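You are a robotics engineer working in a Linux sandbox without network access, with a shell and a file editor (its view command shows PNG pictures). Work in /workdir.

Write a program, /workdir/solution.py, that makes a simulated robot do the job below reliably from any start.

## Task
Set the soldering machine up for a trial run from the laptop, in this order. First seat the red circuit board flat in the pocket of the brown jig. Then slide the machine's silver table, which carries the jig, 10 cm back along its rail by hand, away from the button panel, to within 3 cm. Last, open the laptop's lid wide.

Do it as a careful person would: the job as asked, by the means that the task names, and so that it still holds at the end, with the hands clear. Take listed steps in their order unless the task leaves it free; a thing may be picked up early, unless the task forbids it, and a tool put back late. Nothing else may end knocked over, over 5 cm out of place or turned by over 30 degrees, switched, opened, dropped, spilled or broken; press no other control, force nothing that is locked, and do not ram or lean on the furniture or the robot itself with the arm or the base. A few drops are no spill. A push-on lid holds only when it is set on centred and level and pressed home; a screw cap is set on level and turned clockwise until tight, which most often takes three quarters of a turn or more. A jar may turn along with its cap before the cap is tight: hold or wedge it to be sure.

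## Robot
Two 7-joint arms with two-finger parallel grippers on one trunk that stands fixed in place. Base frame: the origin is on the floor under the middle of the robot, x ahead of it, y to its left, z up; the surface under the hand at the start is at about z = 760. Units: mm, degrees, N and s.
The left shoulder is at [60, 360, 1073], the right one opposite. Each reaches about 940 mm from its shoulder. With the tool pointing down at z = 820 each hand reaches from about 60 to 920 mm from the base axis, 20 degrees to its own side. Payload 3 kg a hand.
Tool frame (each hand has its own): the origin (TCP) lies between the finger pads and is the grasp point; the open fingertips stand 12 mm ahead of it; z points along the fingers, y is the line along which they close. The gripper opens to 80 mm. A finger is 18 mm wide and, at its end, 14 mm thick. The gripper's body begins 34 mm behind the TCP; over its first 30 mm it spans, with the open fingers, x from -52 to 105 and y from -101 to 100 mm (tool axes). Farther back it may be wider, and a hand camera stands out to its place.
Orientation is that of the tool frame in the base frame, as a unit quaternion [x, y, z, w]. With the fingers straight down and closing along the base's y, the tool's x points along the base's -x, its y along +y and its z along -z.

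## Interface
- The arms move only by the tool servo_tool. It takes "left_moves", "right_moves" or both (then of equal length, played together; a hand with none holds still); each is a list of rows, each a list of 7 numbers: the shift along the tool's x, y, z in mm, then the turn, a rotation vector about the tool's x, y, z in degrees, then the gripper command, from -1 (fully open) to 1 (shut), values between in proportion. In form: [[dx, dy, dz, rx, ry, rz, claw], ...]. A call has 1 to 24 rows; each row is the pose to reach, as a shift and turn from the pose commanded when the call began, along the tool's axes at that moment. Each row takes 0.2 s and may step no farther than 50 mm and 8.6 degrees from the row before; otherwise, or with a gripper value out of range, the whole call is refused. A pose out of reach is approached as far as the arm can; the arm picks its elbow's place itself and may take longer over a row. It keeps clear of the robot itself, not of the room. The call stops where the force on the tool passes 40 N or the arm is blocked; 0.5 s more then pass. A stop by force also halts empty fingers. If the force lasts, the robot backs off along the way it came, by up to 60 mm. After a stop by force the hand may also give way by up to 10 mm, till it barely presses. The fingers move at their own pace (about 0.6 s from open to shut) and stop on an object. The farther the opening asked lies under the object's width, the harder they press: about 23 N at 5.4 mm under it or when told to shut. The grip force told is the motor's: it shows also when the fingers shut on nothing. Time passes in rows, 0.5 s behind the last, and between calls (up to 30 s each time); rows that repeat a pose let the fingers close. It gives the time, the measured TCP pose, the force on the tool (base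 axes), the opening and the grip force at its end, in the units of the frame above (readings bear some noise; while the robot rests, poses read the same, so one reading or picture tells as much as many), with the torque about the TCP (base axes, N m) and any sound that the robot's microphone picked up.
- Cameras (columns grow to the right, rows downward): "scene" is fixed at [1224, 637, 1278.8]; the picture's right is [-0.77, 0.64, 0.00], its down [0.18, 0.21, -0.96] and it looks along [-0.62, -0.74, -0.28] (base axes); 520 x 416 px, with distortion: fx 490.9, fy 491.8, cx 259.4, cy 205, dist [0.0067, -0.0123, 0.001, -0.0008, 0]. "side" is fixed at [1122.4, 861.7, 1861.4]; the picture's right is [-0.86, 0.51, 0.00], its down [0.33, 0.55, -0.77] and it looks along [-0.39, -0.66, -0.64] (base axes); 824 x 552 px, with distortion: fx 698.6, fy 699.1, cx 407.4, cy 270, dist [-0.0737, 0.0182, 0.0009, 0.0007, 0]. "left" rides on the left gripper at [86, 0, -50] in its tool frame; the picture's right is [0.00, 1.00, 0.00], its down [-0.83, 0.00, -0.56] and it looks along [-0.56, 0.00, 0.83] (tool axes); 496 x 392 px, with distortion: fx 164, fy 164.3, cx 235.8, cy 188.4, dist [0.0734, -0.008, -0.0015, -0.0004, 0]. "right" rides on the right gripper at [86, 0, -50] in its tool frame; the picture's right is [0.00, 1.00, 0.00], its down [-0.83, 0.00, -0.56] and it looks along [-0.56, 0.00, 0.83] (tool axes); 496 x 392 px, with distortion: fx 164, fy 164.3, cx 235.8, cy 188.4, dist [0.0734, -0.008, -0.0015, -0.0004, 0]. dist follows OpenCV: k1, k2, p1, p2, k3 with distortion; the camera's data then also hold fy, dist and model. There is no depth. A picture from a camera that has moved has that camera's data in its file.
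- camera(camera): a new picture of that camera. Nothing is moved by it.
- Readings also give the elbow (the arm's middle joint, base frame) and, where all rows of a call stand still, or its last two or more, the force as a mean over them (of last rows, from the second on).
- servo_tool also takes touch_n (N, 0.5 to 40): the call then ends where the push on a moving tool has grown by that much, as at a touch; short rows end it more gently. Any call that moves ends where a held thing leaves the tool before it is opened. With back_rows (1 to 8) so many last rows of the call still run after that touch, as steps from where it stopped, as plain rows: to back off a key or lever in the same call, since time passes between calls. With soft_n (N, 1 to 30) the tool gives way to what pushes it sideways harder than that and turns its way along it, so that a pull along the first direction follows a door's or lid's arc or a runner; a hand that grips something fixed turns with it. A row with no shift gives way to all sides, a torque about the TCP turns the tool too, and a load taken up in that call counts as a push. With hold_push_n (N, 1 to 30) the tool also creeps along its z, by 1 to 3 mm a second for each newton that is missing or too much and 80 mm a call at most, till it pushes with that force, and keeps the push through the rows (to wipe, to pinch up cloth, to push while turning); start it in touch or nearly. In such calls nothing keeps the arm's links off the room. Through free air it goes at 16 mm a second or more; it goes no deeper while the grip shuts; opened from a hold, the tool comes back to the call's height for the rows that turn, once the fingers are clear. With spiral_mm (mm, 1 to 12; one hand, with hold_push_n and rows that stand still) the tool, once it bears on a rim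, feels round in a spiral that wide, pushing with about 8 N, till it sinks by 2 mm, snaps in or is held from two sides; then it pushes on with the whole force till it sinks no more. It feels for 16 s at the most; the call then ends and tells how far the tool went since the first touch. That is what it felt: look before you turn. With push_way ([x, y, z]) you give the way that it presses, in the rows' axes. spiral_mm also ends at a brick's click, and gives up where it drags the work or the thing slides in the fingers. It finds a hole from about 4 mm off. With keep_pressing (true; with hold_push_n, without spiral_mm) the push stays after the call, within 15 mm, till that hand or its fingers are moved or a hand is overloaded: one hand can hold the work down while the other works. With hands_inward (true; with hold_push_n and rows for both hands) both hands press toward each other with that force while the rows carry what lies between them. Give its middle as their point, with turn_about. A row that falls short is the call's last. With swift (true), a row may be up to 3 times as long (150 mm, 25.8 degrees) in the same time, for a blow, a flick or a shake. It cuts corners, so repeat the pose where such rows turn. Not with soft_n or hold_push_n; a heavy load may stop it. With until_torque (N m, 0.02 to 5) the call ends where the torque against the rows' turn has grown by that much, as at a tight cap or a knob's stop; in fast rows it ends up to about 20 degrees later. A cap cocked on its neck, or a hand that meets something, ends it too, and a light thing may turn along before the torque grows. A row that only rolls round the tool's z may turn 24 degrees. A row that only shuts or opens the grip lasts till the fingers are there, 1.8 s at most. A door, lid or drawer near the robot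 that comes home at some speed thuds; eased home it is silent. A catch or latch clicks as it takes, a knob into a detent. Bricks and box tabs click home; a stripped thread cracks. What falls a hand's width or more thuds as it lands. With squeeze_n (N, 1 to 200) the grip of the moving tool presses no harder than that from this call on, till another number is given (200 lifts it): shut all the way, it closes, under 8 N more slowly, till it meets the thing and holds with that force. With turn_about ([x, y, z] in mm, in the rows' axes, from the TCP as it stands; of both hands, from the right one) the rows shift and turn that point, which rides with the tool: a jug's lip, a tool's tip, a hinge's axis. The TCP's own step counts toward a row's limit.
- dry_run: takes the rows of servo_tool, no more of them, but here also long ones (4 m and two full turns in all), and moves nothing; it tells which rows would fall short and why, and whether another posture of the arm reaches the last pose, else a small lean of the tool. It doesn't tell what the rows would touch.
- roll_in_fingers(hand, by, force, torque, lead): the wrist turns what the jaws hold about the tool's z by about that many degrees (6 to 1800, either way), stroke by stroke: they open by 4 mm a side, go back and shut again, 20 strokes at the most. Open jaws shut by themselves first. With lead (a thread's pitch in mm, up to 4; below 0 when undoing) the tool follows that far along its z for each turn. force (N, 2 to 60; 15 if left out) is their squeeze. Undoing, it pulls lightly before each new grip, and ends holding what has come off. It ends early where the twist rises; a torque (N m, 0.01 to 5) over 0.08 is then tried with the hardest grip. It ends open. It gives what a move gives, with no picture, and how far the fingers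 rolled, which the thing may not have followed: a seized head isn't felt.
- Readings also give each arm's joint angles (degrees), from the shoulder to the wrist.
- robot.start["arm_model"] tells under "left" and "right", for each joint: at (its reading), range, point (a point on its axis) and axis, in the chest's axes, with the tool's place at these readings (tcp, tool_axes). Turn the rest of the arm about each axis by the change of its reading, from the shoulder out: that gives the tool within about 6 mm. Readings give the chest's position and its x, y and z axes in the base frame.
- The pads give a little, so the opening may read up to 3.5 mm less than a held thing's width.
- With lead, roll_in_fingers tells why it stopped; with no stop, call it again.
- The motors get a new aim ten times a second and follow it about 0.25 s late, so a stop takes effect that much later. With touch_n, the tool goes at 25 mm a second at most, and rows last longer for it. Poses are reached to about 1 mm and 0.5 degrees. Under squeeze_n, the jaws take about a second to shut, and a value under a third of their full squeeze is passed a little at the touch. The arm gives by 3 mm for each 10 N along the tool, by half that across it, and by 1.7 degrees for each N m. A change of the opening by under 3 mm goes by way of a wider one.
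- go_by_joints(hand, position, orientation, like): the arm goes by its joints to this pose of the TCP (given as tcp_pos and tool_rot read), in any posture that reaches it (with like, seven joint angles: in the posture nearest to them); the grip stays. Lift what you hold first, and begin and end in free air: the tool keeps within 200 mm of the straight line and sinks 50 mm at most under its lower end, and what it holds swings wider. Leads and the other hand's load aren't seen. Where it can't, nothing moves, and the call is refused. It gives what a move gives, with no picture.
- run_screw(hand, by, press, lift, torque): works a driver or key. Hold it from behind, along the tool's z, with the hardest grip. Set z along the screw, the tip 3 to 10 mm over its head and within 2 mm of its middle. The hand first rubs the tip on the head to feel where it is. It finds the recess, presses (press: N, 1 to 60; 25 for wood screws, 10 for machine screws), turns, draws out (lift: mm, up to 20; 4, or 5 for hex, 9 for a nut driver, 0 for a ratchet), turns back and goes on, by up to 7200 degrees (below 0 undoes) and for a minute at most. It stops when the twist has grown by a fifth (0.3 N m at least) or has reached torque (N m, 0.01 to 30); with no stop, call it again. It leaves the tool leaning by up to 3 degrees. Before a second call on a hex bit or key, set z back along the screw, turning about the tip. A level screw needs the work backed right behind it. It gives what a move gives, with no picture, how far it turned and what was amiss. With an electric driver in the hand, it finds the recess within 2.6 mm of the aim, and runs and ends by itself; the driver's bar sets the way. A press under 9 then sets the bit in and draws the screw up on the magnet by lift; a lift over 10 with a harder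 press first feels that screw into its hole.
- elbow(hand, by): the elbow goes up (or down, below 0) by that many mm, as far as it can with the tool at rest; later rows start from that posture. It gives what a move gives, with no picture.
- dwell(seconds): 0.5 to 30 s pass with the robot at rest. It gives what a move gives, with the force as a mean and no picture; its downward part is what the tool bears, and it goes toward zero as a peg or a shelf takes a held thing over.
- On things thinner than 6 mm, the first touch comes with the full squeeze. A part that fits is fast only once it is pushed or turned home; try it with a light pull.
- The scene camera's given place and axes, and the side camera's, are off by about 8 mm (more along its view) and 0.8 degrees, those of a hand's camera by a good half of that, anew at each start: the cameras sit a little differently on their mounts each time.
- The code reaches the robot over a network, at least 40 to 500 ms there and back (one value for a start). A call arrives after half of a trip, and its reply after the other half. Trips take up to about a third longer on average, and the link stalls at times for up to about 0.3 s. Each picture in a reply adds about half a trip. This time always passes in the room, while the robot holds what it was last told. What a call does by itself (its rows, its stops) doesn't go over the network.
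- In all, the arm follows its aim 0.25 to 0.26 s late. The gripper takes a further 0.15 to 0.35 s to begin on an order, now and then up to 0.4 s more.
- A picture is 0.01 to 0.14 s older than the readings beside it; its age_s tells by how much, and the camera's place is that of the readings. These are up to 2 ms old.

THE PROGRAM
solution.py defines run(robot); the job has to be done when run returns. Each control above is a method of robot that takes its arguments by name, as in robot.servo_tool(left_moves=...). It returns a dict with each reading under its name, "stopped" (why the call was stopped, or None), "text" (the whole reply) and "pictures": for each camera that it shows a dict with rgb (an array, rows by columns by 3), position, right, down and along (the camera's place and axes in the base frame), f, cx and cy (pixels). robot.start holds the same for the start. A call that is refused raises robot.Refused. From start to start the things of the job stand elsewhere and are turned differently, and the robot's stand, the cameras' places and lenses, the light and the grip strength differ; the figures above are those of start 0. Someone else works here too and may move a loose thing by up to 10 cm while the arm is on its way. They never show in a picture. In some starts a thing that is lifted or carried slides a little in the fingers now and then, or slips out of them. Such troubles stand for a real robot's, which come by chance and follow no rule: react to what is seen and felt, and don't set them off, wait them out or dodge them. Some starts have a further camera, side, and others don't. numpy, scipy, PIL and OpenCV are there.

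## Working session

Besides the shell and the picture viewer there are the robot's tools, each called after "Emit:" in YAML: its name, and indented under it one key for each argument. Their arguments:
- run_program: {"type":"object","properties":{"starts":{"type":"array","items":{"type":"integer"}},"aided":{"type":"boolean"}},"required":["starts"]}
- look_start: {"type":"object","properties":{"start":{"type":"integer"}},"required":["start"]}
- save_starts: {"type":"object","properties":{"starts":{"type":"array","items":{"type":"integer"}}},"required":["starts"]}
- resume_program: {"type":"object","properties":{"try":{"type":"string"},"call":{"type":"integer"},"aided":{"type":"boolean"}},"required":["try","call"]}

Start 0 reads:
clock: 0.0
left_tcp_pos: [610.4, 190.9, 1180.2]
left_tool_rot: [0.0, 1.0, 0.0, 0.0]
left_contact_force: [-0.3, 0.8, 0.6]
left_torque: [-0.01, -0.02, 0.0]
left_finger_gap: 80.2
left_grip_force: 0.0
left_joint angles: [11.8, 2.2, 5.4, 99.6, -0.2, 78.1, 17.2]
left_elbow: [150.5, 332.0, 1383.4]
right_tcp_pos: [469.7, -250.6, 1280.2]
right_tool_rot: [0.0, 1.0, 0.0, 0.0]
right_contact_force: [-0.4, -1.2, 0.2]
right_torque: [0.03, 0.01, 0.01]
right_finger_gap: 80.0
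right_grip_force: 0.2
right_joint angles: [6.4, -22.9, 6.5, 111.4, 2.5, 91.4, 12.5]
right_elbow: [12.4, -352.1, 1396.5]
chest position: [0.1, 0.1, 1073.2]
chest axes: [[1.0, -0.0002, 0.0], [0.0002, 1.0, 0.0], [0.0, 0.0, 1.0]]
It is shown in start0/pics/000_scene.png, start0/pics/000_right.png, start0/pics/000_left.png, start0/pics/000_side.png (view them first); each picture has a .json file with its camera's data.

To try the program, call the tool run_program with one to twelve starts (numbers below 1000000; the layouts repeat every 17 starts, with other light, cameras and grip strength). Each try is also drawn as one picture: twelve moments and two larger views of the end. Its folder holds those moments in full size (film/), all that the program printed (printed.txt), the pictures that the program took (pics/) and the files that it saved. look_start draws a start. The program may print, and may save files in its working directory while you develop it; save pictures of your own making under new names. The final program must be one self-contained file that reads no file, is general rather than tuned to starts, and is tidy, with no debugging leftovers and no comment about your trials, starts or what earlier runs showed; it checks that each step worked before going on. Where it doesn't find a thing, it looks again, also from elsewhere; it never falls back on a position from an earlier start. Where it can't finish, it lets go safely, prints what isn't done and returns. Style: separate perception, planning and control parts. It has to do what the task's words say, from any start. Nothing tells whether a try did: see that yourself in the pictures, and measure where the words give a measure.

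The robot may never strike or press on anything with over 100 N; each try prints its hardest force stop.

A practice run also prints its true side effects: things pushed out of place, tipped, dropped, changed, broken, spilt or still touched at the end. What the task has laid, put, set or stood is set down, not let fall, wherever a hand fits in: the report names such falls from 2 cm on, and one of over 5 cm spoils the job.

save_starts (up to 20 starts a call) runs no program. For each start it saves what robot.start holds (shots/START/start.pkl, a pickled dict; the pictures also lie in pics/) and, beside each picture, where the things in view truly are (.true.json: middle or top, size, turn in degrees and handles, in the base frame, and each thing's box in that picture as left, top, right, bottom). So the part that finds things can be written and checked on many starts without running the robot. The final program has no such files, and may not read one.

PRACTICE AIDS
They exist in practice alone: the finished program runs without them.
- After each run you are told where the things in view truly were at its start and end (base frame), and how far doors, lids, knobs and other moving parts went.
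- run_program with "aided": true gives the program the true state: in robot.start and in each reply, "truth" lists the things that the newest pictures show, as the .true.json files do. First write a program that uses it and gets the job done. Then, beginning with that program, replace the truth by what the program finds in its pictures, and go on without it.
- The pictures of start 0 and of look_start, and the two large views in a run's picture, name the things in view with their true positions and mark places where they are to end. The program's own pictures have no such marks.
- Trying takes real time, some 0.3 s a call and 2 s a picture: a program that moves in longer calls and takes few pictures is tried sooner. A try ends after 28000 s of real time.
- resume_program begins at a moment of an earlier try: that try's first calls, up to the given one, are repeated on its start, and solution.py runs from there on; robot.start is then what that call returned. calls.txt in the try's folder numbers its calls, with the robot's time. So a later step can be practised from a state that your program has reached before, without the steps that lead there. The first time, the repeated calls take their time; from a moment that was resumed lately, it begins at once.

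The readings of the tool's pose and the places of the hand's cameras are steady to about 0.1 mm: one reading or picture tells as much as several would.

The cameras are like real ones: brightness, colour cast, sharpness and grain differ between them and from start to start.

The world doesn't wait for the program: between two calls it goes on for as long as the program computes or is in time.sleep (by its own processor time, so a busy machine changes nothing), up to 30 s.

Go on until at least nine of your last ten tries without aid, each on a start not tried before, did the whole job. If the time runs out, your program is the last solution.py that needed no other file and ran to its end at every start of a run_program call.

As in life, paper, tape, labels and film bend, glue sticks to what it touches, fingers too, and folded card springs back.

```bash
cd /workdir; ls -laR . | head -60; for f in start0/pics/*.json; do echo $f; cat $f; echo; done; nproc; free -g; python3 -c "import cv2, scipy, numpy; print(cv2.__version__, scipy.__version__, numpy.__version__)"; pip list 2>/dev/null
```

```text
.:
total 16
drwxr-xr-x  4 agent agent 4096 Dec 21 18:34 .
drwxr-xr-x 22 root  root  4096 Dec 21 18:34 ..
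drwxr-xr-x  2 agent agent 4096 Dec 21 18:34 pics
drwxr-xr-x  3 agent agent 4096 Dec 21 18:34 start0

./pics:
total 8
drwxr-xr-x 2 agent agent 4096 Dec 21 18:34 .
drwxr-xr-x 4 agent agent 4096 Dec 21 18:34 ..

./start0:
total 12
drwxr-xr-x 3 agent agent 4096 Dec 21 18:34 .
drwxr-xr-x 4 agent agent 4096 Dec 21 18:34 ..
drwxr-xr-x 2 agent agent 4096 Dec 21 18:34 pics

./start0/pics:
total 1344
drwxr-xr-x 2 agent agent   4096 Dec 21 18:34 .
drwxr-xr-x 3 agent agent   4096 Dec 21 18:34 ..
-rw-r--r-- 1 agent agent    272 Jan  1  1970 000_left.json
-rw-r--r-- 1 agent agent 247787 Jan  1  1970 000_left.png
-rw-r--r-- 1 agent agent    274 Jan  1  1970 000_right.json
-rw-r--r-- 1 agent agent 242704 Jan  1  1970 000_right.png
-rw-r--r-- 1 agent agent    275 Jan  1  1970 000_scene.json
-rw-r--r-- 1 agent agent 262201 Jan  1  1970 000_scene.png
-rw-r--r-- 1 agent agent    274 Jan  1  1970 000_side.json
-rw-r--r-- 1 agent agent 587384 Jan  1  1970 000_side.png
start0/pics/000_left.json
{"position": [523.4, 190.1, 1231.1], "right": [0.0002, 1.0, 0.0002], "down": [0.8263, -0.0003, 0.5632], "along": [0.5632, 0.0001, -0.8263], "f": 164.0, "cx": 235.8, "cy": 188.4, "fy": 164.3, "dist": [0.0734, -0.008, -0.0015, -0.0004, 0], "model": "radial", "age_s": 0.092}
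start0/pics/000_right.json
{"position": [383.3, -251.3, 1331.1], "right": [0.0004, 1.0, 0.0001], "down": [0.8264, -0.0004, 0.5631], "along": [0.5631, -0.0001, -0.8264], "f": 164.0, "cx": 235.8, "cy": 188.4, "fy": 164.3, "dist": [0.0734, -0.008, -0.0015, -0.0004, 0], "model": "radial", "age_s": 0.084}
start0/pics/000_scene.json
{"position": [1224.0, 637.0, 1278.8], "right": [-0.7672, 0.6415, 0.0], "down": [0.1767, 0.2114, -0.9613], "along": [-0.6166, -0.7375, -0.2755], "f": 490.9, "cx": 259.4, "cy": 205.0, "fy": 491.8, "dist": [0.0067, -0.0123, 0.001, -0.0008, 0], "model": "radial", "age_s": 0.078}
start0/pics/000_side.json
{"position": [1122.4, 861.7, 1861.4], "right": [-0.8594, 0.5113, 0.0], "down": [0.3258, 0.5477, -0.7706], "along": [-0.394, -0.6623, -0.6373], "f": 698.6, "cx": 407.4, "cy": 270.0, "fy": 699.1, "dist": [-0.0737, 0.0182, 0.0009, 0.0007, 0], "model": "radial", "age_s": 0.072}
2
               total        used        free      shared  buff/cache   available
Mem:               3           0           3           0           0           3
Swap:              0           0           0
4.12.0 1.16.1 2.3.5
```

View /workdir/start0/pics/000_scene.png

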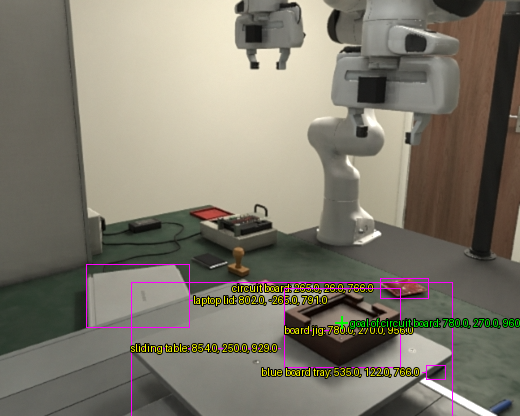

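View /workdir/start0/pics/000_side.png

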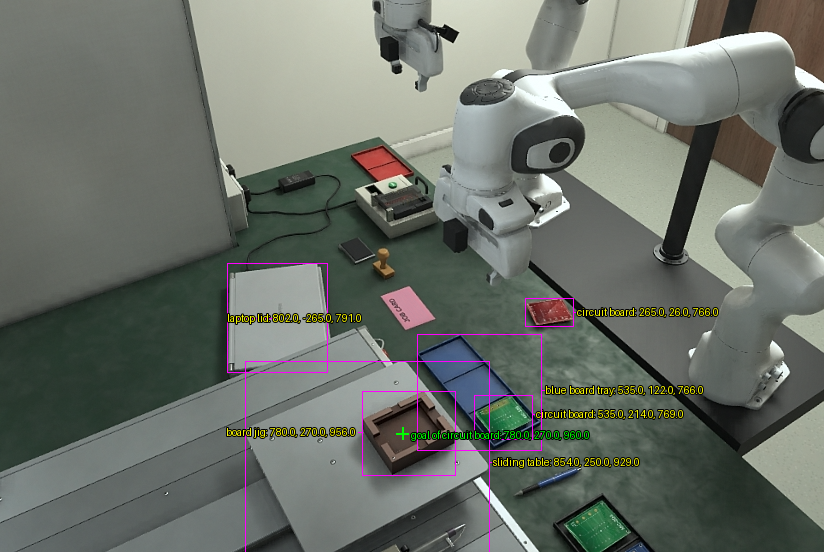

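View /workdir/start0/pics/000_left.png

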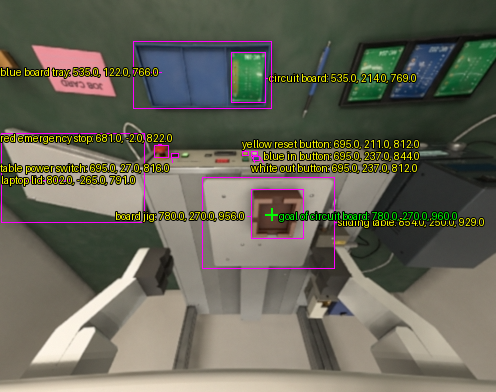

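View /workdir/start0/pics/000_right.png

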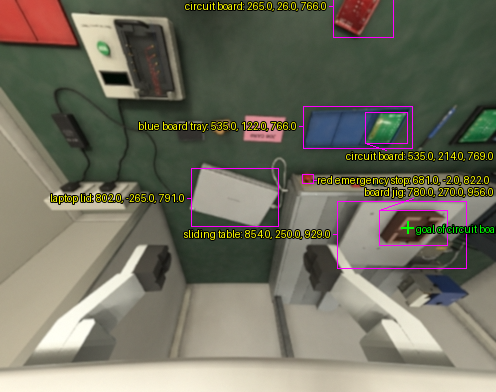

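Emit:
save_starts:
  starts: [0,1,2,3,4,5,6,7,8,9,10,11,12,13,14,15,16]

```text
shots/0: start.pkl, pics/000_scene.true.json, pics/000_right.true.json, pics/000_left.true.json, pics/000_side.true.json
shots/1: start.pkl, pics/000_scene.true.json, pics/000_right.true.json, pics/000_left.true.json, pics/000_side.true.json
shots/2: start.pkl, pics/000_scene.true.json, pics/000_right.true.json, pics/000_left.true.json, pics/000_side.true.json
shots/3: start.pkl, pics/000_scene.true.json, pics/000_right.true.json, pics/000_left.true.json, pics/000_side.true.json
shots/4: start.pkl, pics/000_scene.true.json, pics/000_right.true.json, pics/000_left.true.json, pics/000_side.true.json
shots/5: start.pkl, pics/000_scene.true.json, pics/000_right.true.json, pics/000_left.true.json, pics/000_side.true.json
shots/6: start.pkl, pics/000_scene.true.json, pics/000_right.true.json, pics/000_left.true.json, pics/000_side.true.json
shots/7: start.pkl, pics/000_scene.true.json, pics/000_right.true.json, pics/000_left.true.json, pics/000_side.true.json
shots/8: start.pkl, pics/000_scene.true.json, pics/000_right.true.json, pics/000_left.true.json, pics/000_side.true.json
shots/9: start.pkl, pics/000_scene.true.json, pics/000_right.true.json, pics/000_left.true.json, pics/000_side.true.json
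shots/10: start.pkl, pics/000_scene.true.json, pics/000_right.true.json, pics/000_left.true.json, pics/000_side.true.json
shots/11: start.pkl, pics/000_scene.true.json, pics/000_right.true.json, pics/000_left.true.json, pics/000_side.true.json
shots/12: start.pkl, pics/000_scene.true.json, pics/000_right.true.json, pics/000_left.true.json, pics/000_side.true.json
shots/13: start.pkl, pics/000_scene.true.json, pics/000_right.true.json, pics/000_left.true.json, pics/000_side.true.json
shots/14: start.pkl, pics/000_scene.true.json, pics/000_right.true.json, pics/000_left.true.json, pics/000_side.true.json
shots/15: start.pkl, pics/000_scene.true.json, pics/000_right.true.json, pics/000_left.true.json, pics/000_side.true.json
shots/16: start.pkl, pics/000_scene.true.json, pics/000_right.true.json, pics/000_left.true.json, pics/000_side.true.json
```

```bash
cd /workdir; ls shots/0 shots/0/pics; for f in shots/0/pics/*.true.json; do echo $f; cat $f; echo; done; python3 -c "
import pickle
s=pickle.load(open('shots/0/start.pkl','rb'))
for k,v in s.items():
    if k=='pictures':
        for c,p in v.items(): print(c,{a:(b.shape if hasattr(b,'shape') else b) for a,b in p.items()})
    else: print(k,':',v)
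"
```

```text
shots/0:
pics
start.pkl

shots/0/pics:
000_left.json
000_left.png
000_left.true.json
000_right.json
000_right.png
000_right.true.json
000_scene.json
000_scene.png
000_scene.true.json
000_side.json
000_side.png
000_side.true.json
shots/0/pics/000_left.true.json
{"time_s": 0.0, "things": [{"name": "circuit board", "centre": [265.0, 26.0, 766.0], "size": [72.0, 88.0, 12.0], "yaw": 71.0, "tilt": 0, "foot_top_z": [760.0, 772.0]}, {"name": "jig pocket", "top": [780.0, 270.0, 960.0], "size": [74.0, 90.0], "yaw": -90.0}, {"name": "sliding table", "centre": [854.0, 250.0, 929.0], "moves": "slides", "axis": [1.0, 0.0, 0.0], "now": -0.0, "shut_open": [0.0, 380.0], "box": [202, 177, 334, 268]}, {"name": "laptop lid", "centre": [802.0, -265.0, 791.0], "handles": [[710.0, -231.0, 791.0]], "moves": "turns", "axis": [0.35, 0.94, 0.0], "pivot": [901.0, -301.0, 790.0], "now": -0.0, "shut_open": [0.0, 135.0], "box": [1, 133, 144, 222]}, {"name": "board jig", "centre": [780.0, 270.0, 956.0], "size": [95.0, 114.0, 32.0], "yaw": -90.0, "tilt": 0, "foot_top_z": [940.0, 972.0], "box": [251, 189, 303, 238]}, {"name": "blue in button", "centre": [695.0, 237.0, 844.0], "handles": [[692.0, 237.0, 844.0]], "moves": "slides", "axis": [1.0, 0.0, 0.0], "now": -0.0, "shut_open": [0.0, 3.0], "box": [253, 156, 259, 160]}, {"name": "yellow reset button", "centre": [695.0, 211.0, 812.0], "handles": [[692.0, 211.0, 812.0]], "moves": "slides", "axis": [1.0, 0.0, 0.0], "now": -0.0, "shut_open": [0.0, 3.0], "box": [242, 151, 248, 155]}, {"name": "white out button", "centre": [695.0, 237.0, 812.0], "handles": [[692.0, 237.0, 812.0]], "moves": "slides", "axis": [1.0, 0.0, 0.0], "now": -0.0, "shut_open": [0.0, 3.0], "box": [251, 151, 257, 155]}, {"name": "table power switch", "centre": [695.0, 27.0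, 816.0], "handles": [[692.0, 26.0, 816.0]], "moves": "turns", "axis": [0.0, 0.0, 1.0], "pivot": [697.0, 27.0, 816.0], "now": 12.0, "shut_open": [-12.0, 12.0], "box": [171, 153, 178, 157]}, {"name": "red emergency stop", "centre": [681.0, -2.0, 822.0], "handles": [[677.0, -2.0, 822.0]], "moves": "slides", "axis": [1.0, 0.0, 0.0], "now": 0.0, "shut_open": [0.0, 6.0], "box": [154, 145, 168, 157]}, {"name": "circuit board", "centre": [535.0, 214.0, 769.0], "size": [72.0, 88.0, 12.0], "yaw": -91.0, "tilt": 0, "foot_top_z": [763.0, 775.0], "box": [231, 52, 265, 102]}, {"name": "blue board tray", "centre": [535.0, 122.0, 766.0], "size": [280.0, 112.0, 12.0], "yaw": -90.0, "tilt": 0, "foot_top_z": [760.0, 772.0], "box": [133, 41, 271, 108]}]}
shots/0/pics/000_right.true.json
{"time_s": 0.0, "things": [{"name": "circuit board", "centre": [265.0, 26.0, 766.0], "size": [72.0, 88.0, 12.0], "yaw": 71.0, "tilt": 0, "foot_top_z": [760.0, 772.0], "box": [333, -26, 393, 37]}, {"name": "jig pocket", "top": [780.0, 270.0, 960.0], "size": [74.0, 90.0], "yaw": -90.0}, {"name": "sliding table", "centre": [854.0, 250.0, 929.0], "moves": "slides", "axis": [1.0, 0.0, 0.0], "now": -0.0, "shut_open": [0.0, 380.0], "box": [337, 201, 466, 268]}, {"name": "laptop lid", "centre": [802.0, -265.0, 791.0], "handles": [[710.0, -231.0, 791.0]], "moves": "turns", "axis": [0.35, 0.94, 0.0], "pivot": [901.0, -301.0, 790.0], "now": -0.0, "shut_open": [0.0, 135.0], "box": [191, 168, 278, 226]}, {"name": "board jig", "centre": [780.0, 270.0, 956.0], "size": [95.0, 114.0, 32.0], "yaw": -90.0, "tilt": 0, "foot_top_z": [940.0, 972.0], "box": [379, 210, 447, 245]}, {"name": "blue in button", "centre": [695.0, 237.0, 844.0], "handles": [[692.0, 237.0, 844.0]], "moves": "slides", "axis": [1.0, 0.0, 0.0], "now": -0.0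, "shut_open": [0.0, 3.0]}, {"name": "yellow reset button", "centre": [695.0, 211.0, 812.0], "handles": [[692.0, 211.0, 812.0]], "moves": "slides", "axis": [1.0, 0.0, 0.0], "now": -0.0, "shut_open": [0.0, 3.0]}, {"name": "white out button", "centre": [695.0, 237.0, 812.0], "handles": [[692.0, 237.0, 812.0]], "moves": "slides", "axis": [1.0, 0.0, 0.0], "now": -0.0, "shut_open": [0.0, 3.0]}, {"name": "table power switch", "centre": [695.0, 27.0, 816.0], "handles": [[692.0, 26.0, 816.0]], "moves": "turns", "axis": [0.0, 0.0, 1.0], "pivot": [697.0, 27.0, 816.0], "now": 12.0, "shut_open": [-12.0, 12.0]}, {"name": "red emergency stop", "centre": [681.0, -2.0, 822.0], "handles": [[677.0, -2.0, 822.0]], "moves": "slides", "axis": [1.0, 0.0, 0.0], "now": 0.0, "shut_open": [0.0, 6.0], "box": [302, 174, 313, 183]}, {"name": "circuit board", "centre": [535.0, 214.0, 769.0], "size": [72.0, 88.0, 12.0], "yaw": -91.0, "tilt": 0, "foot_top_z": [763.0, 775.0], "box": [365, 112, 407, 143]}, {"name": "blue board tray", "centre": [535.0, 122.0, 766.0], "size": [280.0, 112.0, 12.0], "yaw": -90.0, "tilt": 0, "foot_top_z": [760.0, 772.0], "box": [303, 106, 412, 148]}]}
shots/0/pics/000_scene.true.json
{"time_s": 0.0, "things": [{"name": "circuit board", "centre": [265.0, 26.0, 766.0], "size": [72.0, 88.0, 12.0], "yaw": 71.0, "tilt": 0, "foot_top_z": [760.0, 772.0], "box": [380, 278, 428, 298]}, {"name": "jig pocket", "top": [780.0, 270.0, 960.0], "size": [74.0, 90.0], "yaw": -90.0}, {"name": "sliding table", "centre": [854.0, 250.0, 929.0], "moves": "slides", "axis": [1.0, 0.0, 0.0], "now": -0.0, "shut_open": [0.0, 380.0], "box": [131, 282, 452, 417]}, {"name": "laptop lid", "centre": [802.0, -265.0, 791.0], "handles": [[710.0, -231.0, 791.0]], "moves": "turns", "axis": [0.35, 0.94, 0.0], "pivot":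 [901.0, -301.0, 790.0], "now": -0.0, "shut_open": [0.0, 135.0], "box": [86, 264, 189, 327]}, {"name": "board jig", "centre": [780.0, 270.0, 956.0], "size": [95.0, 114.0, 32.0], "yaw": -90.0, "tilt": 0, "foot_top_z": [940.0, 972.0], "box": [284, 288, 400, 367]}, {"name": "blue in button", "centre": [695.0, 237.0, 844.0], "handles": [[692.0, 237.0, 844.0]], "moves": "slides", "axis": [1.0, 0.0, 0.0], "now": -0.0, "shut_open": [0.0, 3.0]}, {"name": "yellow reset button", "centre": [695.0, 211.0, 812.0], "handles": [[692.0, 211.0, 812.0]], "moves": "slides", "axis": [1.0, 0.0, 0.0], "now": -0.0, "shut_open": [0.0, 3.0]}, {"name": "white out button", "centre": [695.0, 237.0, 812.0], "handles": [[692.0, 237.0, 812.0]], "moves": "slides", "axis": [1.0, 0.0, 0.0], "now": -0.0, "shut_open": [0.0, 3.0]}, {"name": "table power switch", "centre": [695.0, 27.0, 816.0], "handles": [[692.0, 26.0, 816.0]], "moves": "turns", "axis": [0.0, 0.0, 1.0], "pivot": [697.0, 27.0, 816.0], "now": 12.0, "shut_open": [-12.0, 12.0]}, {"name": "red emergency stop", "centre": [681.0, -2.0, 822.0], "handles": [[677.0, -2.0, 822.0]], "moves": "slides", "axis": [1.0, 0.0, 0.0], "now": 0.0, "shut_open": [0.0, 6.0]}, {"name": "circuit board", "centre": [535.0, 214.0, 769.0], "size": [72.0, 88.0, 12.0], "yaw": -91.0, "tilt": 0, "foot_top_z": [763.0, 775.0]}, {"name": "blue board tray", "centre": [535.0, 122.0, 766.0], "size": [280.0, 112.0, 12.0], "yaw": -90.0, "tilt": 0, "foot_top_z": [760.0, 772.0], "box": [426, 365, 445, 379]}]}
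shots/0/pics/000_side.true.json
{"time_s": 0.0, "things": [{"name": "circuit board", "centre": [265.0, 26.0, 766.0], "size": [72.0, 88.0, 12.0], "yaw": 71.0, "tilt": 0, "foot_top_z": [760.0, 772.0], "box": [525, 298, 573, 326]}, {"name": "jig pocket", "top": [780.0, 270.0, 960.0], "size": [74.0, 90.0], "yaw": -90.0}, {"name": "sliding table", "centre": [854.0, 250.0, 929.0], "moves": "slides", "axis": [1.0, 0.0, 0.0], "now": -0.0, "shut_open": [0.0, 380.0], "box": [245, 361, 489, 562]}, {"name": "laptop lid", "centre": [802.0, -265.0, 791.0], "handles": [[710.0, -231.0, 791.0]], "moves": "turns", "axis": [0.35, 0.94, 0.0], "pivot": [901.0, -301.0, 790.0], "now": -0.0, "shut_open": [0.0, 135.0], "box": [227, 263, 327, 372]}, {"name": "board jig", "centre": [780.0, 270.0, 956.0], "size": [95.0, 114.0, 32.0], "yaw": -90.0, "tilt": 0, "foot_top_z": [940.0, 972.0], "box": [362, 391, 455, 475]}, {"name": "blue in button", "centre": [695.0, 237.0, 844.0], "handles": [[692.0, 237.0, 844.0]], "moves": "slides", "axis": [1.0, 0.0, 0.0], "now": -0.0, "shut_open": [0.0, 3.0]}, {"name": "yellow reset button", "centre": [695.0, 211.0, 812.0], "handles": [[692.0, 211.0, 812.0]], "moves": "slides", "axis": [1.0, 0.0, 0.0], "now": -0.0, "shut_open": [0.0, 3.0]}, {"name": "white out button", "centre": [695.0, 237.0, 812.0], "handles": [[692.0, 237.0, 812.0]], "moves": "slides", "axis": [1.0, 0.0, 0.0], "now": -0.0, "shut_open": [0.0, 3.0]}, {"name": "table power switch", "centre": [695.0, 27.0, 816.0], "handles": [[692.0, 26.0, 816.0]], "moves": "turns", "axis": [0.0, 0.0, 1.0], "pivot": [697.0, 27.0, 816.0], "now": 12.0, "shut_open": [-12.0, 12.0]}, {"name": "red emergency stop", "centre": [681.0, -2.0, 822.0], "handles": [[677.0, -2.0, 822.0]], "moves": "slides", "axis": [1.0, 0.0, 0.0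], "now": 0.0, "shut_open": [0.0, 6.0]}, {"name": "circuit board", "centre": [535.0, 214.0, 769.0], "size": [72.0, 88.0, 12.0], "yaw": -91.0, "tilt": 0, "foot_top_z": [763.0, 775.0], "box": [474, 395, 532, 439]}, {"name": "blue board tray", "centre": [535.0, 122.0, 766.0], "size": [280.0, 112.0, 12.0], "yaw": -90.0, "tilt": 0, "foot_top_z": [760.0, 772.0], "box": [417, 334, 541, 450]}]}
stopped : None
text : clock: 0.0
left_tcp_pos: [610.4, 190.9, 1180.2]
left_tool_rot: [0.0, 1.0, 0.0, 0.0]
left_contact_force: [-0.3, 0.8, 0.6]
left_torque: [-0.01, -0.02, 0.0]
left_finger_gap: 80.2
left_grip_force: 0.0
left_joint angles: [11.8, 2.2, 5.4, 99.6, -0.2, 78.1, 17.2]
left_elbow: [150.5, 332.0, 1383.4]
right_tcp_pos: [469.7, -250.6, 1280.2]
right_tool_rot: [0.0, 1.0, 0.0, 0.0]
right_contact_force: [-0.4, -1.2, 0.2]
right_torque: [0.03, 0.01, 0.01]
right_finger_gap: 80.0
right_grip_force: 0.2
right_joint angles: [6.4, -22.9, 6.5, 111.4, 2.5, 91.4, 12.5]
right_elbow: [12.4, -352.1, 1396.5]
chest position: [0.1, 0.1, 1073.2]
chest axes: [[1.0, -0.0002, 0.0], [0.0002, 1.0, 0.0], [0.0, 0.0, 1.0]]
clock : 0.0
left_tcp_pos : [610.4, 190.9, 1180.2]
left_tool_rot : [0.0, 1.0, 0.0, 0.0]
left_contact_force : [-0.3, 0.8, 0.6]
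left_torque : [-0.01, -0.02, 0.0]
left_finger_gap : 80.2
left_grip_force : 0.0
left_joint angles : [11.8, 2.2, 5.4, 99.6, -0.2, 78.1, 17.2]
left_elbow : [150.5, 332.0, 1383.4]
right_tcp_pos : [469.7, -250.6, 1280.2]
right_tool_rot : [0.0, 1.0, 0.0, 0.0]
right_contact_force : [-0.4, -1.2, 0.2]
right_torque : [0.03, 0.01, 0.01]
right_finger_gap : 80.0
right_grip_force : 0.2
right_joint angles : [6.4, -22.9, 6.5, 111.4, 2.5, 91.4, 12.5]
right_elbow : [12.4, -352.1, 1396.5]
chest position : [0.1, 0.1, 1073.2]
chest axes : [[1.0, -0.0002, 0.0], [0.0002, 1.0, 0.0], [0.0, 0.0, 1.0]]
scene {'position': (3,), 'right': (3,), 'down': (3,), 'along': (3,), 'f': 490.9, 'cx': 259.4, 'cy': 205.0, 'fy': 491.8, 'dist': (5,), 'model': 'radial', 'age_s': 0.078, 'rgb': (416, 520, 3)}
right {'position': (3,), 'right': (3,), 'down': (3,), 'along': (3,), 'f': 164.0, 'cx': 235.8, 'cy': 188.4, 'fy': 164.3, 'dist': (5,), 'model': 'radial', 'age_s': 0.084, 'rgb': (392, 496, 3)}
left {'position': (3,), 'right': (3,), 'down': (3,), 'along': (3,), 'f': 164.0, 'cx': 235.8, 'cy': 188.4, 'fy': 164.3, 'dist': (5,), 'model': 'radial', 'age_s': 0.092, 'rgb': (392, 496, 3)}
side {'position': (3,), 'right': (3,), 'down': (3,), 'along': (3,), 'f': 698.6, 'cx': 407.4, 'cy': 270.0, 'fy': 699.1, 'dist': (5,), 'model': 'radial', 'age_s': 0.072, 'rgb': (552, 824, 3)}
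arm_model : {'left': {'at': [11.76, 2.23, 5.42, 99.63, -0.22, 78.15, 17.21], 'range': [[-164.0, 164.0], [-99.0, 99.0], [-164.0, 164.0], [6.0, 174.0], [-164.0, 164.0], [-33.0, 179.0], [-209.0, 119.0]], 'point': [[60.0, 360.0, 0.0], [60.0, 360.0, 0.0], [72.1, 357.5, 315.8], [150.8, 333.1, 312.6], [526.1, 217.2, 314.4], [526.1, 217.2, 314.4], [610.1, 191.1, 207.4]], 'axis': [[0.0, 0.0, -1.0], [0.2038, 0.979, 0.0], [-0.0382, 0.0079, -0.9992], [0.2953, 0.9554, -0.0037], [-0.9348, 0.2897, 0.2054], [0.296, 0.9552, 0.0], [0.0, 0.0, 1.0]], 'slides': [False, False, False, False, False, False, False], 'tcp': [610.1, 191.1, 107.4], 'tool_axes': [[-1.0, 0.0002, 0.0], [0.0002, 1.0, 0.0], [0.0, 0.0, -1.0]]}, 'right': {'at': [6.44, -22.91, 6.54, 111.42, 2.54, 91.36, 12.54], 'range': [[-164.0, 164.0], [-99.0, 99.0], [-164.0, 164.0], [6.0, 174.0], [-164.0, 164.0], [-33.0, 179.0], [-209.0, 119.0]], 'point': [[60.0, -360.0, 0.0], [60.0, -360.0, 0.0], [-62.2, -373.8, 291.1], [11.8, -356.0, 323.0], [383.8, -269.6, 414.4], [383.8, -269.6, 414.4], [469.7, -250.5, 307.4]], 'axis': [[0.0, 0.0, 1.0], [-0.1122, 0.9937, 0.0], [-0.3867, -0.0437, 0.9212], [-0.2157, 0.9755, -0.0443], [0.9759, 0.2169, 0.0236], [-0.2169, 0.9762, 0.0], [-0.0002, -0.0001, -1.0]], 'slides': [False, False, False, False, False, False, False], 'tcp': [469.7, -250.5, 207.4], 'tool_axes': [[-1.0, 0.0003, 0.0002], [0.0003, 1.0, -0.0001], [-0.0002, -0.0001, -1.0]]}}
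```

```bash
cd /workdir; cat > tab.py <<'E'
import pickle, json, sys, glob, os
for i in sorted(int(d) for d in os.listdir('shots')):
    s=pickle.load(open(f'shots/{i}/start.pkl','rb'))
    t=json.load(open(f'shots/{i}/pics/000_left.true.json'))['things']
    print('==',i, s['left_tcp_pos'], s['right_tcp_pos'], s['chest position'], list(s['pictures']), s['pictures']['left']['f'], s['pictures']['left']['rgb'].shape, s['pictures']['scene']['position'])
    for th in t:
        if th['name'] in ('circuit board','jig pocket','sliding table','laptop lid','board jig','red emergency stop','blue board tray'):
            print('   ',{k:v for k,v in th.items() if k not in('box','moves')})
E
python3 tab.py
```

```text
== 0 [610.4, 190.9, 1180.2] [469.7, -250.6, 1280.2] [0.1, 0.1, 1073.2] ['scene', 'right', 'left', 'side'] 164.0 (392, 496, 3) [1224.   637.  1278.8]
    {'name': 'circuit board', 'centre': [265.0, 26.0, 766.0], 'size': [72.0, 88.0, 12.0], 'yaw': 71.0, 'tilt': 0, 'foot_top_z': [760.0, 772.0]}
    {'name': 'jig pocket', 'top': [780.0, 270.0, 960.0], 'size': [74.0, 90.0], 'yaw': -90.0}
    {'name': 'sliding table', 'centre': [854.0, 250.0, 929.0], 'axis': [1.0, 0.0, 0.0], 'now': -0.0, 'shut_open': [0.0, 380.0]}
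    {'name': 'laptop lid', 'centre': [802.0, -265.0, 791.0], 'handles': [[710.0, -231.0, 791.0]], 'axis': [0.35, 0.94, 0.0], 'pivot': [901.0, -301.0, 790.0], 'now': -0.0, 'shut_open': [0.0, 135.0]}
    {'name': 'board jig', 'centre': [780.0, 270.0, 956.0], 'size': [95.0, 114.0, 32.0], 'yaw': -90.0, 'tilt': 0, 'foot_top_z': [940.0, 972.0]}
    {'name': 'red emergency stop', 'centre': [681.0, -2.0, 822.0], 'handles': [[677.0, -2.0, 822.0]], 'axis': [1.0, 0.0, 0.0], 'now': 0.0, 'shut_open': [0.0, 6.0]}
    {'name': 'circuit board', 'centre': [535.0, 214.0, 769.0], 'size': [72.0, 88.0, 12.0], 'yaw': -91.0, 'tilt': 0, 'foot_top_z': [763.0, 775.0]}
    {'name': 'blue board tray', 'centre': [535.0, 122.0, 766.0], 'size': [280.0, 112.0, 12.0], 'yaw': -90.0, 'tilt': 0, 'foot_top_z': [760.0, 772.0]}
== 1 [537.4, 177.1, 1209.6] [441.4, -295.3, 1224.4] [-0.1, -0.0, 1073.1] ['scene', 'right', 'left', 'side'] 164.0 (392, 496, 3) [1126.4  621.1 1310.9]
    {'name': 'circuit board', 'centre': [371.0, 11.0, 766.0], 'size': [72.0, 88.0, 12.0], 'yaw': -168.0, 'tilt': 0, 'foot_top_z': [760.0, 772.0]}
    {'name': 'jig pocket', 'top': [780.0, 170.0, 960.0], 'size': [74.0, 90.0], 'yaw': -90.0}
    {'name': 'sliding table', 'centre': [853.0, 150.0, 929.0], 'axis': [1.0, 0.0, 0.0], 'now': -0.0, 'shut_open': [0.0, 380.0]}
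    {'name': 'laptop lid', 'centre': [802.0, -365.0, 791.0], 'handles': [[710.0, -331.0, 791.0]], 'axis': [0.35, 0.94, 0.0], 'pivot': [901.0, -401.0, 790.0], 'now': -0.0, 'shut_open': [0.0, 135.0]}
    {'name': 'board jig', 'centre': [780.0, 170.0, 956.0], 'size': [95.0, 114.0, 32.0], 'yaw': -90.0, 'tilt': 0, 'foot_top_z': [940.0, 972.0]}
    {'name': 'circuit board', 'centre': [484.0, 142.0, 769.0], 'size': [72.0, 88.0, 12.0], 'yaw': -91.0, 'tilt': 0, 'foot_top_z': [763.0, 775.0]}
== 2 [573.2, 111.6, 1270.6] [551.5, -366.9, 1225.4] [-0.0, 0.0, 1072.9] ['scene', 'right', 'left', 'side'] 164.0 (392, 496, 3) [1163.7  622.7 1222.9]
    {'name': 'circuit board', 'centre': [294.0, 24.0, 766.0], 'size': [72.0, 88.0, 12.0], 'yaw': 165.0, 'tilt': 0, 'foot_top_z': [760.0, 772.0]}
    {'name': 'jig pocket', 'top': [780.0, 170.0, 960.0], 'size': [74.0, 90.0], 'yaw': -90.0}
    {'name': 'sliding table', 'centre': [853.0, 150.0, 929.0], 'axis': [1.0, 0.0, 0.0], 'now': -0.0, 'shut_open': [0.0, 380.0]}
    {'name': 'laptop lid', 'centre': [802.0, -365.0, 791.0], 'handles': [[710.0, -331.0, 791.0]], 'axis': [0.35, 0.94, 0.0], 'pivot': [901.0, -401.0, 790.0], 'now': -0.0, 'shut_open': [0.0, 135.0]}
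    {'name': 'board jig', 'centre': [780.0, 170.0, 956.0], 'size': [95.0, 114.0, 32.0], 'yaw': -90.0, 'tilt': 0, 'foot_top_z': [940.0, 972.0]}
== 3 [566.2, 300.4, 1171.4] [560.8, -253.8, 1235.8] [0.1, 0.0, 1073.2] ['scene', 'right', 'left', 'side'] 164.0 (392, 496, 3) [1359.5 -348.4 1373. ]
    {'name': 'circuit board', 'centre': [385.0, 29.0, 766.0], 'size': [72.0, 88.0, 12.0], 'yaw': -140.0, 'tilt': 0, 'foot_top_z': [760.0, 772.0]}
    {'name': 'jig pocket', 'top': [780.0, 320.0, 960.0], 'size': [74.0, 90.0], 'yaw': -90.0}
    {'name': 'sliding table', 'centre': [854.0, 300.0, 929.0], 'axis': [1.0, 0.0, 0.0], 'now': -0.0, 'shut_open': [0.0, 380.0]}
    {'name': 'laptop lid', 'centre': [802.0, -215.0, 791.0], 'handles': [[710.0, -181.0, 791.0]], 'axis': [0.35, 0.94, 0.0], 'pivot': [901.0, -251.0, 790.0], 'now': -0.0, 'shut_open': [0.0, 135.0]}
    {'name': 'board jig', 'centre': [780.0, 320.0, 956.0], 'size': [95.0, 114.0, 32.0], 'yaw': -90.0, 'tilt': 0, 'foot_top_z': [940.0, 972.0]}
    {'name': 'circuit board', 'centre': [535.0, 341.0, 769.0], 'size': [72.0, 88.0, 12.0], 'yaw': -91.0, 'tilt': 0, 'foot_top_z': [763.0, 775.0]}
    {'name': 'blue board tray', 'centre': [535.0, 249.0, 766.0], 'size': [280.0, 112.0, 12.0], 'yaw': -90.0, 'tilt': 0, 'foot_top_z': [760.0, 772.0]}
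    {'name': 'red emergency stop', 'centre': [681.0, 48.0, 822.0], 'handles': [[677.0, 48.0, 822.0]], 'axis': [1.0, 0.0, 0.0], 'now': 0.0, 'shut_open': [0.0, 6.0]}
== 4 [536.9, 239.7, 1260.1] [517.0, -179.1, 1224.8] [0.1, 0.0, 1073.1] ['scene', 'right', 'left', 'side'] 164.0 (392, 496, 3) [1375.2  479.2 1254.5]
    {'name': 'circuit board', 'centre': [420.0, -52.0, 766.0], 'size': [72.0, 88.0, 12.0], 'yaw': 176.0, 'tilt': 0, 'foot_top_z': [760.0, 772.0]}
    {'name': 'jig pocket', 'top': [780.0, 320.0, 960.0], 'size': [74.0, 90.0], 'yaw': -90.0}
    {'name': 'sliding table', 'centre': [854.0, 300.0, 929.0], 'axis': [1.0, 0.0, 0.0], 'now': -0.0, 'shut_open': [0.0, 380.0]}
    {'name': 'laptop lid', 'centre': [802.0, -215.0, 791.0], 'handles': [[710.0, -181.0, 791.0]], 'axis': [0.35, 0.94, 0.0], 'pivot': [901.0, -251.0, 790.0], 'now': -0.0, 'shut_open': [0.0, 135.0]}
    {'name': 'board jig', 'centre': [780.0, 320.0, 956.0], 'size': [95.0, 114.0, 32.0], 'yaw': -90.0, 'tilt': 0, 'foot_top_z': [940.0, 972.0]}
== 5 [609.3, 102.6, 1177.4] [522.1, -266.9, 1265.3] [-0.1, -0.1, 1073.1] ['scene', 'right', 'left', 'side'] 164.0 (392, 496, 3) [1410.7  762.1 1529.6]
    {'name': 'circuit board', 'centre': [291.0, -223.0, 766.0], 'size': [72.0, 88.0, 12.0], 'yaw': -162.0, 'tilt': 0, 'foot_top_z': [760.0, 772.0]}
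    {'name': 'jig pocket', 'top': [780.0, 170.0, 960.0], 'size': [74.0, 90.0], 'yaw': -90.0}
    {'name': 'sliding table', 'centre': [853.0, 150.0, 929.0], 'axis': [1.0, 0.0, 0.0], 'now': -0.0, 'shut_open': [0.0, 380.0]}
    {'name': 'laptop lid', 'centre': [802.0, -365.0, 791.0], 'handles': [[710.0, -331.0, 791.0]], 'axis': [0.35, 0.94, 0.0], 'pivot': [901.0, -401.0, 790.0], 'now': -0.0, 'shut_open': [0.0, 135.0]}
    {'name': 'board jig', 'centre': [780.0, 170.0, 956.0], 'size': [95.0, 114.0, 32.0], 'yaw': -90.0, 'tilt': 0, 'foot_top_z': [940.0, 972.0]}
    {'name': 'circuit board', 'centre': [535.0, 77.0, 769.0], 'size': [72.0, 88.0, 12.0], 'yaw': -91.0, 'tilt': 0, 'foot_top_z': [763.0, 775.0]}
    {'name': 'red emergency stop', 'centre': [681.0, -102.0, 822.0], 'handles': [[677.0, -102.0, 822.0]], 'axis': [1.0, 0.0, 0.0], 'now': 0.0, 'shut_open': [0.0, 6.0]}
    {'name': 'blue board tray', 'centre': [535.0, -15.0, 766.0], 'size': [280.0, 112.0, 12.0], 'yaw': -90.0, 'tilt': 0, 'foot_top_z': [760.0, 772.0]}
== 6 [610.8, 204.9, 1217.1] [515.5, -308.3, 1184.1] [0.1, 0.1, 1073.0] ['scene', 'right', 'left', 'side'] 164.0 (392, 496, 3) [1424.6 -292.5 1369. ]
    {'name': 'circuit board', 'centre': [446.0, -65.0, 766.0], 'size': [72.0, 88.0, 12.0], 'yaw': -102.0, 'tilt': 0, 'foot_top_z': [760.0, 772.0]}
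    {'name': 'jig pocket', 'top': [780.0, 220.0, 960.0], 'size': [74.0, 90.0], 'yaw': -90.0}
    {'name': 'sliding table', 'centre': [854.0, 200.0, 929.0], 'axis': [1.0, 0.0, 0.0], 'now': -0.0, 'shut_open': [0.0, 380.0]}
    {'name': 'laptop lid', 'centre': [802.0, -315.0, 791.0], 'handles': [[710.0, -281.0, 791.0]], 'axis': [0.35, 0.94, 0.0], 'pivot': [901.0, -351.0, 790.0], 'now': -0.0, 'shut_open': [0.0, 135.0]}
    {'name': 'board jig', 'centre': [780.0, 220.0, 956.0], 'size': [95.0, 114.0, 32.0], 'yaw': -90.0, 'tilt': 0, 'foot_top_z': [940.0, 972.0]}
== 7 [475.4, 97.3, 1272.5] [535.1, -269.1, 1251.3] [0.1, -0.0, 1072.9] ['scene', 'right', 'left', 'side'] 164.0 (392, 496, 3) [1223.1  518.4 1338.1]
    {'name': 'circuit board', 'centre': [273.0, 86.0, 766.0], 'size': [72.0, 88.0, 12.0], 'yaw': -102.0, 'tilt': 0, 'foot_top_z': [760.0, 772.0]}
    {'name': 'jig pocket', 'top': [780.0, 170.0, 960.0], 'size': [74.0, 90.0], 'yaw': -90.0}
    {'name': 'sliding table', 'centre': [853.0, 150.0, 929.0], 'axis': [1.0, 0.0, 0.0], 'now': -0.0, 'shut_open': [0.0, 380.0]}
    {'name': 'laptop lid', 'centre': [802.0, -365.0, 791.0], 'handles': [[710.0, -331.0, 791.0]], 'axis': [0.35, 0.94, 0.0], 'pivot': [901.0, -401.0, 790.0], 'now': -0.0, 'shut_open': [0.0, 135.0]}
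    {'name': 'board jig', 'centre': [780.0, 170.0, 956.0], 'size': [95.0, 114.0, 32.0], 'yaw': -90.0, 'tilt': 0, 'foot_top_z': [940.0, 972.0]}
== 8 [645.8, 193.7, 1223.9] [568.3, -219.0, 1180.2] [0.0, 0.2, 1073.1] ['scene', 'right', 'left', 'side'] 164.0 (392, 496, 3) [1424.   889.5 1327.7]
    {'name': 'circuit board', 'centre': [263.0, 71.0, 766.0], 'size': [72.0, 88.0, 12.0], 'yaw': 147.0, 'tilt': 0, 'foot_top_z': [760.0, 772.0]}
    {'name': 'jig pocket', 'top': [780.0, 220.0, 960.0], 'size': [74.0, 90.0], 'yaw': -90.0}
    {'name': 'sliding table', 'centre': [854.0, 200.0, 929.0], 'axis': [1.0, 0.0, 0.0], 'now': -0.0, 'shut_open': [0.0, 380.0]}
    {'name': 'laptop lid', 'centre': [802.0, -315.0, 791.0], 'handles': [[710.0, -281.0, 791.0]], 'axis': [0.35, 0.94, 0.0], 'pivot': [901.0, -351.0, 790.0], 'now': -0.0, 'shut_open': [0.0, 135.0]}
    {'name': 'board jig', 'centre': [780.0, 220.0, 956.0], 'size': [95.0, 114.0, 32.0], 'yaw': -90.0, 'tilt': 0, 'foot_top_z': [940.0, 972.0]}
    {'name': 'red emergency stop', 'centre': [681.0, -52.0, 822.0], 'handles': [[677.0, -52.0, 822.0]], 'axis': [1.0, 0.0, 0.0], 'now': 0.0, 'shut_open': [0.0, 6.0]}
== 9 [595.3, 361.7, 1250.8] [599.3, -188.0, 1216.9] [0.1, 0.0, 1072.9] ['scene', 'right', 'left', 'side'] 164.0 (392, 496, 3) [1022.3  875.7 1195.9]
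    {'name': 'circuit board', 'centre': [299.0, 75.0, 766.0], 'size': [72.0, 88.0, 12.0], 'yaw': -73.0, 'tilt': 0, 'foot_top_z': [760.0, 772.0]}
    {'name': 'jig pocket', 'top': [780.0, 320.0, 960.0], 'size': [74.0, 90.0], 'yaw': -90.0}
    {'name': 'sliding table', 'centre': [854.0, 300.0, 929.0], 'axis': [1.0, 0.0, 0.0], 'now': -0.0, 'shut_open': [0.0, 380.0]}
    {'name': 'laptop lid', 'centre': [802.0, -215.0, 791.0], 'handles': [[710.0, -181.0, 791.0]], 'axis': [0.35, 0.94, 0.0], 'pivot': [901.0, -251.0, 790.0], 'now': -0.0, 'shut_open': [0.0, 135.0]}
    {'name': 'board jig', 'centre': [780.0, 320.0, 956.0], 'size': [95.0, 114.0, 32.0], 'yaw': -90.0, 'tilt': 0, 'foot_top_z': [940.0, 972.0]}
== 10 [632.6, 286.2, 1261.6] [583.5, -220.1, 1173.4] [-0.1, 0.1, 1073.1] ['scene', 'right', 'left', 'side'] 164.0 (392, 496, 3) [1438.  -267.9 1347.8]
    {'name': 'circuit board', 'centre': [388.0, 97.0, 766.0], 'size': [72.0, 88.0, 12.0], 'yaw': -169.0, 'tilt': 0, 'foot_top_z': [760.0, 772.0]}
    {'name': 'jig pocket', 'top': [780.0, 220.0, 960.0], 'size': [74.0, 90.0], 'yaw': -90.0}
    {'name': 'sliding table', 'centre': [853.0, 200.0, 929.0], 'axis': [1.0, 0.0, 0.0], 'now': -0.0, 'shut_open': [0.0, 380.0]}
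    {'name': 'laptop lid', 'centre': [802.0, -315.0, 791.0], 'handles': [[710.0, -281.0, 791.0]], 'axis': [0.35, 0.94, 0.0], 'pivot': [901.0, -351.0, 790.0], 'now': -0.0, 'shut_open': [0.0, 135.0]}
    {'name': 'board jig', 'centre': [780.0, 220.0, 956.0], 'size': [95.0, 114.0, 32.0], 'yaw': -90.0, 'tilt': 0, 'foot_top_z': [940.0, 972.0]}
    {'name': 'red emergency stop', 'centre': [681.0, -52.0, 822.0], 'handles': [[677.0, -52.0, 822.0]], 'axis': [1.0, 0.0, 0.0], 'now': 0.0, 'shut_open': [0.0, 6.0]}
== 11 [602.4, 194.3, 1249.3] [452.8, -252.4, 1237.8] [-0.1, 0.0, 1073.1] ['scene', 'right', 'left', 'side'] 164.0 (392, 496, 3) [1167.   663.6 1238.1]
    {'name': 'circuit board', 'centre': [302.0, 134.0, 766.0], 'size': [72.0, 88.0, 12.0], 'yaw': 130.0, 'tilt': 0, 'foot_top_z': [760.0, 772.0]}
    {'name': 'jig pocket', 'top': [780.0, 220.0, 960.0], 'size': [74.0, 90.0], 'yaw': -90.0}
    {'name': 'sliding table', 'centre': [853.0, 200.0, 929.0], 'axis': [1.0, 0.0, 0.0], 'now': -0.0, 'shut_open': [0.0, 380.0]}
    {'name': 'laptop lid', 'centre': [802.0, -315.0, 791.0], 'handles': [[710.0, -281.0, 791.0]], 'axis': [0.35, 0.94, 0.0], 'pivot': [901.0, -351.0, 790.0], 'now': -0.0, 'shut_open': [0.0, 135.0]}
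    {'name': 'board jig', 'centre': [780.0, 220.0, 956.0], 'size': [95.0, 114.0, 32.0], 'yaw': -90.0, 'tilt': 0, 'foot_top_z': [940.0, 972.0]}
== 12 [473.5, 208.3, 1195.8] [626.3, -250.9, 1189.8] [-0.0, 0.2, 1073.1] ['scene', 'right', 'left', 'side'] 164.0 (392, 496, 3) [ 918.4  895.4 1361. ]
    {'name': 'circuit board', 'centre': [240.0, 169.0, 766.0], 'size': [72.0, 88.0, 12.0], 'yaw': -94.0, 'tilt': 0, 'foot_top_z': [760.0, 772.0]}
    {'name': 'jig pocket', 'top': [780.0, 320.0, 960.0], 'size': [74.0, 90.0], 'yaw': -90.0}
    {'name': 'sliding table', 'centre': [853.0, 300.0, 929.0], 'axis': [1.0, 0.0, 0.0], 'now': -0.0, 'shut_open': [0.0, 380.0]}
    {'name': 'laptop lid', 'centre': [802.0, -215.0, 791.0], 'handles': [[710.0, -181.0, 791.0]], 'axis': [0.35, 0.94, 0.0], 'pivot': [901.0, -251.0, 790.0], 'now': -0.0, 'shut_open': [0.0, 135.0]}
    {'name': 'board jig', 'centre': [780.0, 320.0, 956.0], 'size': [95.0, 114.0, 32.0], 'yaw': -90.0, 'tilt': 0, 'foot_top_z': [940.0, 972.0]}
    {'name': 'blue board tray', 'centre': [386.0, 200.0, 766.0], 'size': [280.0, 112.0, 12.0], 'yaw': -90.0, 'tilt': 0, 'foot_top_z': [760.0, 772.0]}
    {'name': 'circuit board', 'centre': [386.0, 292.0, 769.0], 'size': [72.0, 88.0, 12.0], 'yaw': -91.0, 'tilt': 0, 'foot_top_z': [763.0, 775.0]}
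== 13 [489.1, 211.2, 1229.8] [477.7, -219.4, 1231.9] [0.0, 0.0, 1073.1] ['scene', 'right', 'left', 'side'] 164.0 (392, 496, 3) [ 600.9 -819.5 1410.4]
    {'name': 'circuit board', 'centre': [445.0, -62.0, 766.0], 'size': [72.0, 88.0, 12.0], 'yaw': 10.0, 'tilt': 0, 'foot_top_z': [760.0, 772.0]}
    {'name': 'jig pocket', 'top': [780.0, 320.0, 960.0], 'size': [74.0, 90.0], 'yaw': -90.0}
    {'name': 'sliding table', 'centre': [854.0, 300.0, 929.0], 'axis': [1.0, 0.0, 0.0], 'now': -0.0, 'shut_open': [0.0, 380.0]}
    {'name': 'laptop lid', 'centre': [802.0, -215.0, 791.0], 'handles': [[710.0, -181.0, 791.0]], 'axis': [0.35, 0.94, 0.0], 'pivot': [901.0, -251.0, 790.0], 'now': -0.0, 'shut_open': [0.0, 135.0]}
    {'name': 'board jig', 'centre': [780.0, 320.0, 956.0], 'size': [95.0, 114.0, 32.0], 'yaw': -90.0, 'tilt': 0, 'foot_top_z': [940.0, 972.0]}
== 14 [474.8, 100.3, 1212.5] [537.0, -293.0, 1173.1] [0.1, 0.1, 1073.0] ['scene', 'right', 'left', 'side'] 164.0 (392, 496, 3) [1413.6 -322.  1379.4]
    {'name': 'circuit board', 'centre': [333.0, -163.0, 766.0], 'size': [72.0, 88.0, 12.0], 'yaw': -78.0, 'tilt': 0, 'foot_top_z': [760.0, 772.0]}
    {'name': 'jig pocket', 'top': [780.0, 170.0, 960.0], 'size': [74.0, 90.0], 'yaw': -90.0}
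    {'name': 'sliding table', 'centre': [853.0, 150.0, 929.0], 'axis': [1.0, 0.0, 0.0], 'now': -0.0, 'shut_open': [0.0, 380.0]}
    {'name': 'laptop lid', 'centre': [802.0, -365.0, 791.0], 'handles': [[710.0, -331.0, 791.0]], 'axis': [0.35, 0.94, 0.0], 'pivot': [901.0, -401.0, 790.0], 'now': -0.0, 'shut_open': [0.0, 135.0]}
    {'name': 'board jig', 'centre': [780.0, 170.0, 956.0], 'size': [95.0, 114.0, 32.0], 'yaw': -90.0, 'tilt': 0, 'foot_top_z': [940.0, 972.0]}
    {'name': 'red emergency stop', 'centre': [681.0, -102.0, 822.0], 'handles': [[677.0, -102.0, 822.0]], 'axis': [1.0, 0.0, 0.0], 'now': 0.0, 'shut_open': [0.0, 6.0]}
    {'name': 'circuit board', 'centre': [535.0, 99.0, 769.0], 'size': [72.0, 88.0, 12.0], 'yaw': -91.0, 'tilt': 0, 'foot_top_z': [763.0, 775.0]}
== 15 [573.5, 234.6, 1200.8] [501.7, -205.4, 1178.0] [-0.0, 0.0, 1073.0] ['scene', 'right', 'left', 'side'] 164.0 (392, 496, 3) [1387.4  356.  1300.9]
    {'name': 'circuit board', 'centre': [240.0, 25.0, 766.0], 'size': [72.0, 88.0, 12.0], 'yaw': 89.0, 'tilt': 0, 'foot_top_z': [760.0, 772.0]}
    {'name': 'jig pocket', 'top': [780.0, 270.0, 960.0], 'size': [74.0, 90.0], 'yaw': -90.0}
    {'name': 'sliding table', 'centre': [853.0, 250.0, 929.0], 'axis': [1.0, 0.0, 0.0], 'now': -0.0, 'shut_open': [0.0, 380.0]}
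    {'name': 'laptop lid', 'centre': [802.0, -265.0, 791.0], 'handles': [[710.0, -231.0, 791.0]], 'axis': [0.35, 0.94, 0.0], 'pivot': [901.0, -301.0, 790.0], 'now': -0.0, 'shut_open': [0.0, 135.0]}
    {'name': 'board jig', 'centre': [780.0, 270.0, 956.0], 'size': [95.0, 114.0, 32.0], 'yaw': -90.0, 'tilt': 0, 'foot_top_z': [940.0, 972.0]}
    {'name': 'red emergency stop', 'centre': [681.0, -2.0, 822.0], 'handles': [[677.0, -2.0, 822.0]], 'axis': [1.0, 0.0, 0.0], 'now': 0.0, 'shut_open': [0.0, 6.0]}
== 16 [456.4, 164.6, 1268.7] [561.2, -316.4, 1183.7] [0.1, -0.1, 1073.0] ['scene', 'right', 'left', 'side'] 164.0 (392, 496, 3) [1391.5 -389.9 1328.3]
    {'name': 'circuit board', 'centre': [293.0, -72.0, 766.0], 'size': [72.0, 88.0, 12.0], 'yaw': -137.0, 'tilt': 0, 'foot_top_z': [760.0, 772.0]}
    {'name': 'jig pocket', 'top': [780.0, 220.0, 960.0], 'size': [74.0, 90.0], 'yaw': -90.0}
    {'name': 'sliding table', 'centre': [853.0, 200.0, 929.0], 'axis': [1.0, 0.0, 0.0], 'now': -0.0, 'shut_open': [0.0, 380.0]}
    {'name': 'laptop lid', 'centre': [802.0, -315.0, 791.0], 'handles': [[710.0, -281.0, 791.0]], 'axis': [0.35, 0.94, 0.0], 'pivot': [901.0, -351.0, 790.0], 'now': -0.0, 'shut_open': [0.0, 135.0]}
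```

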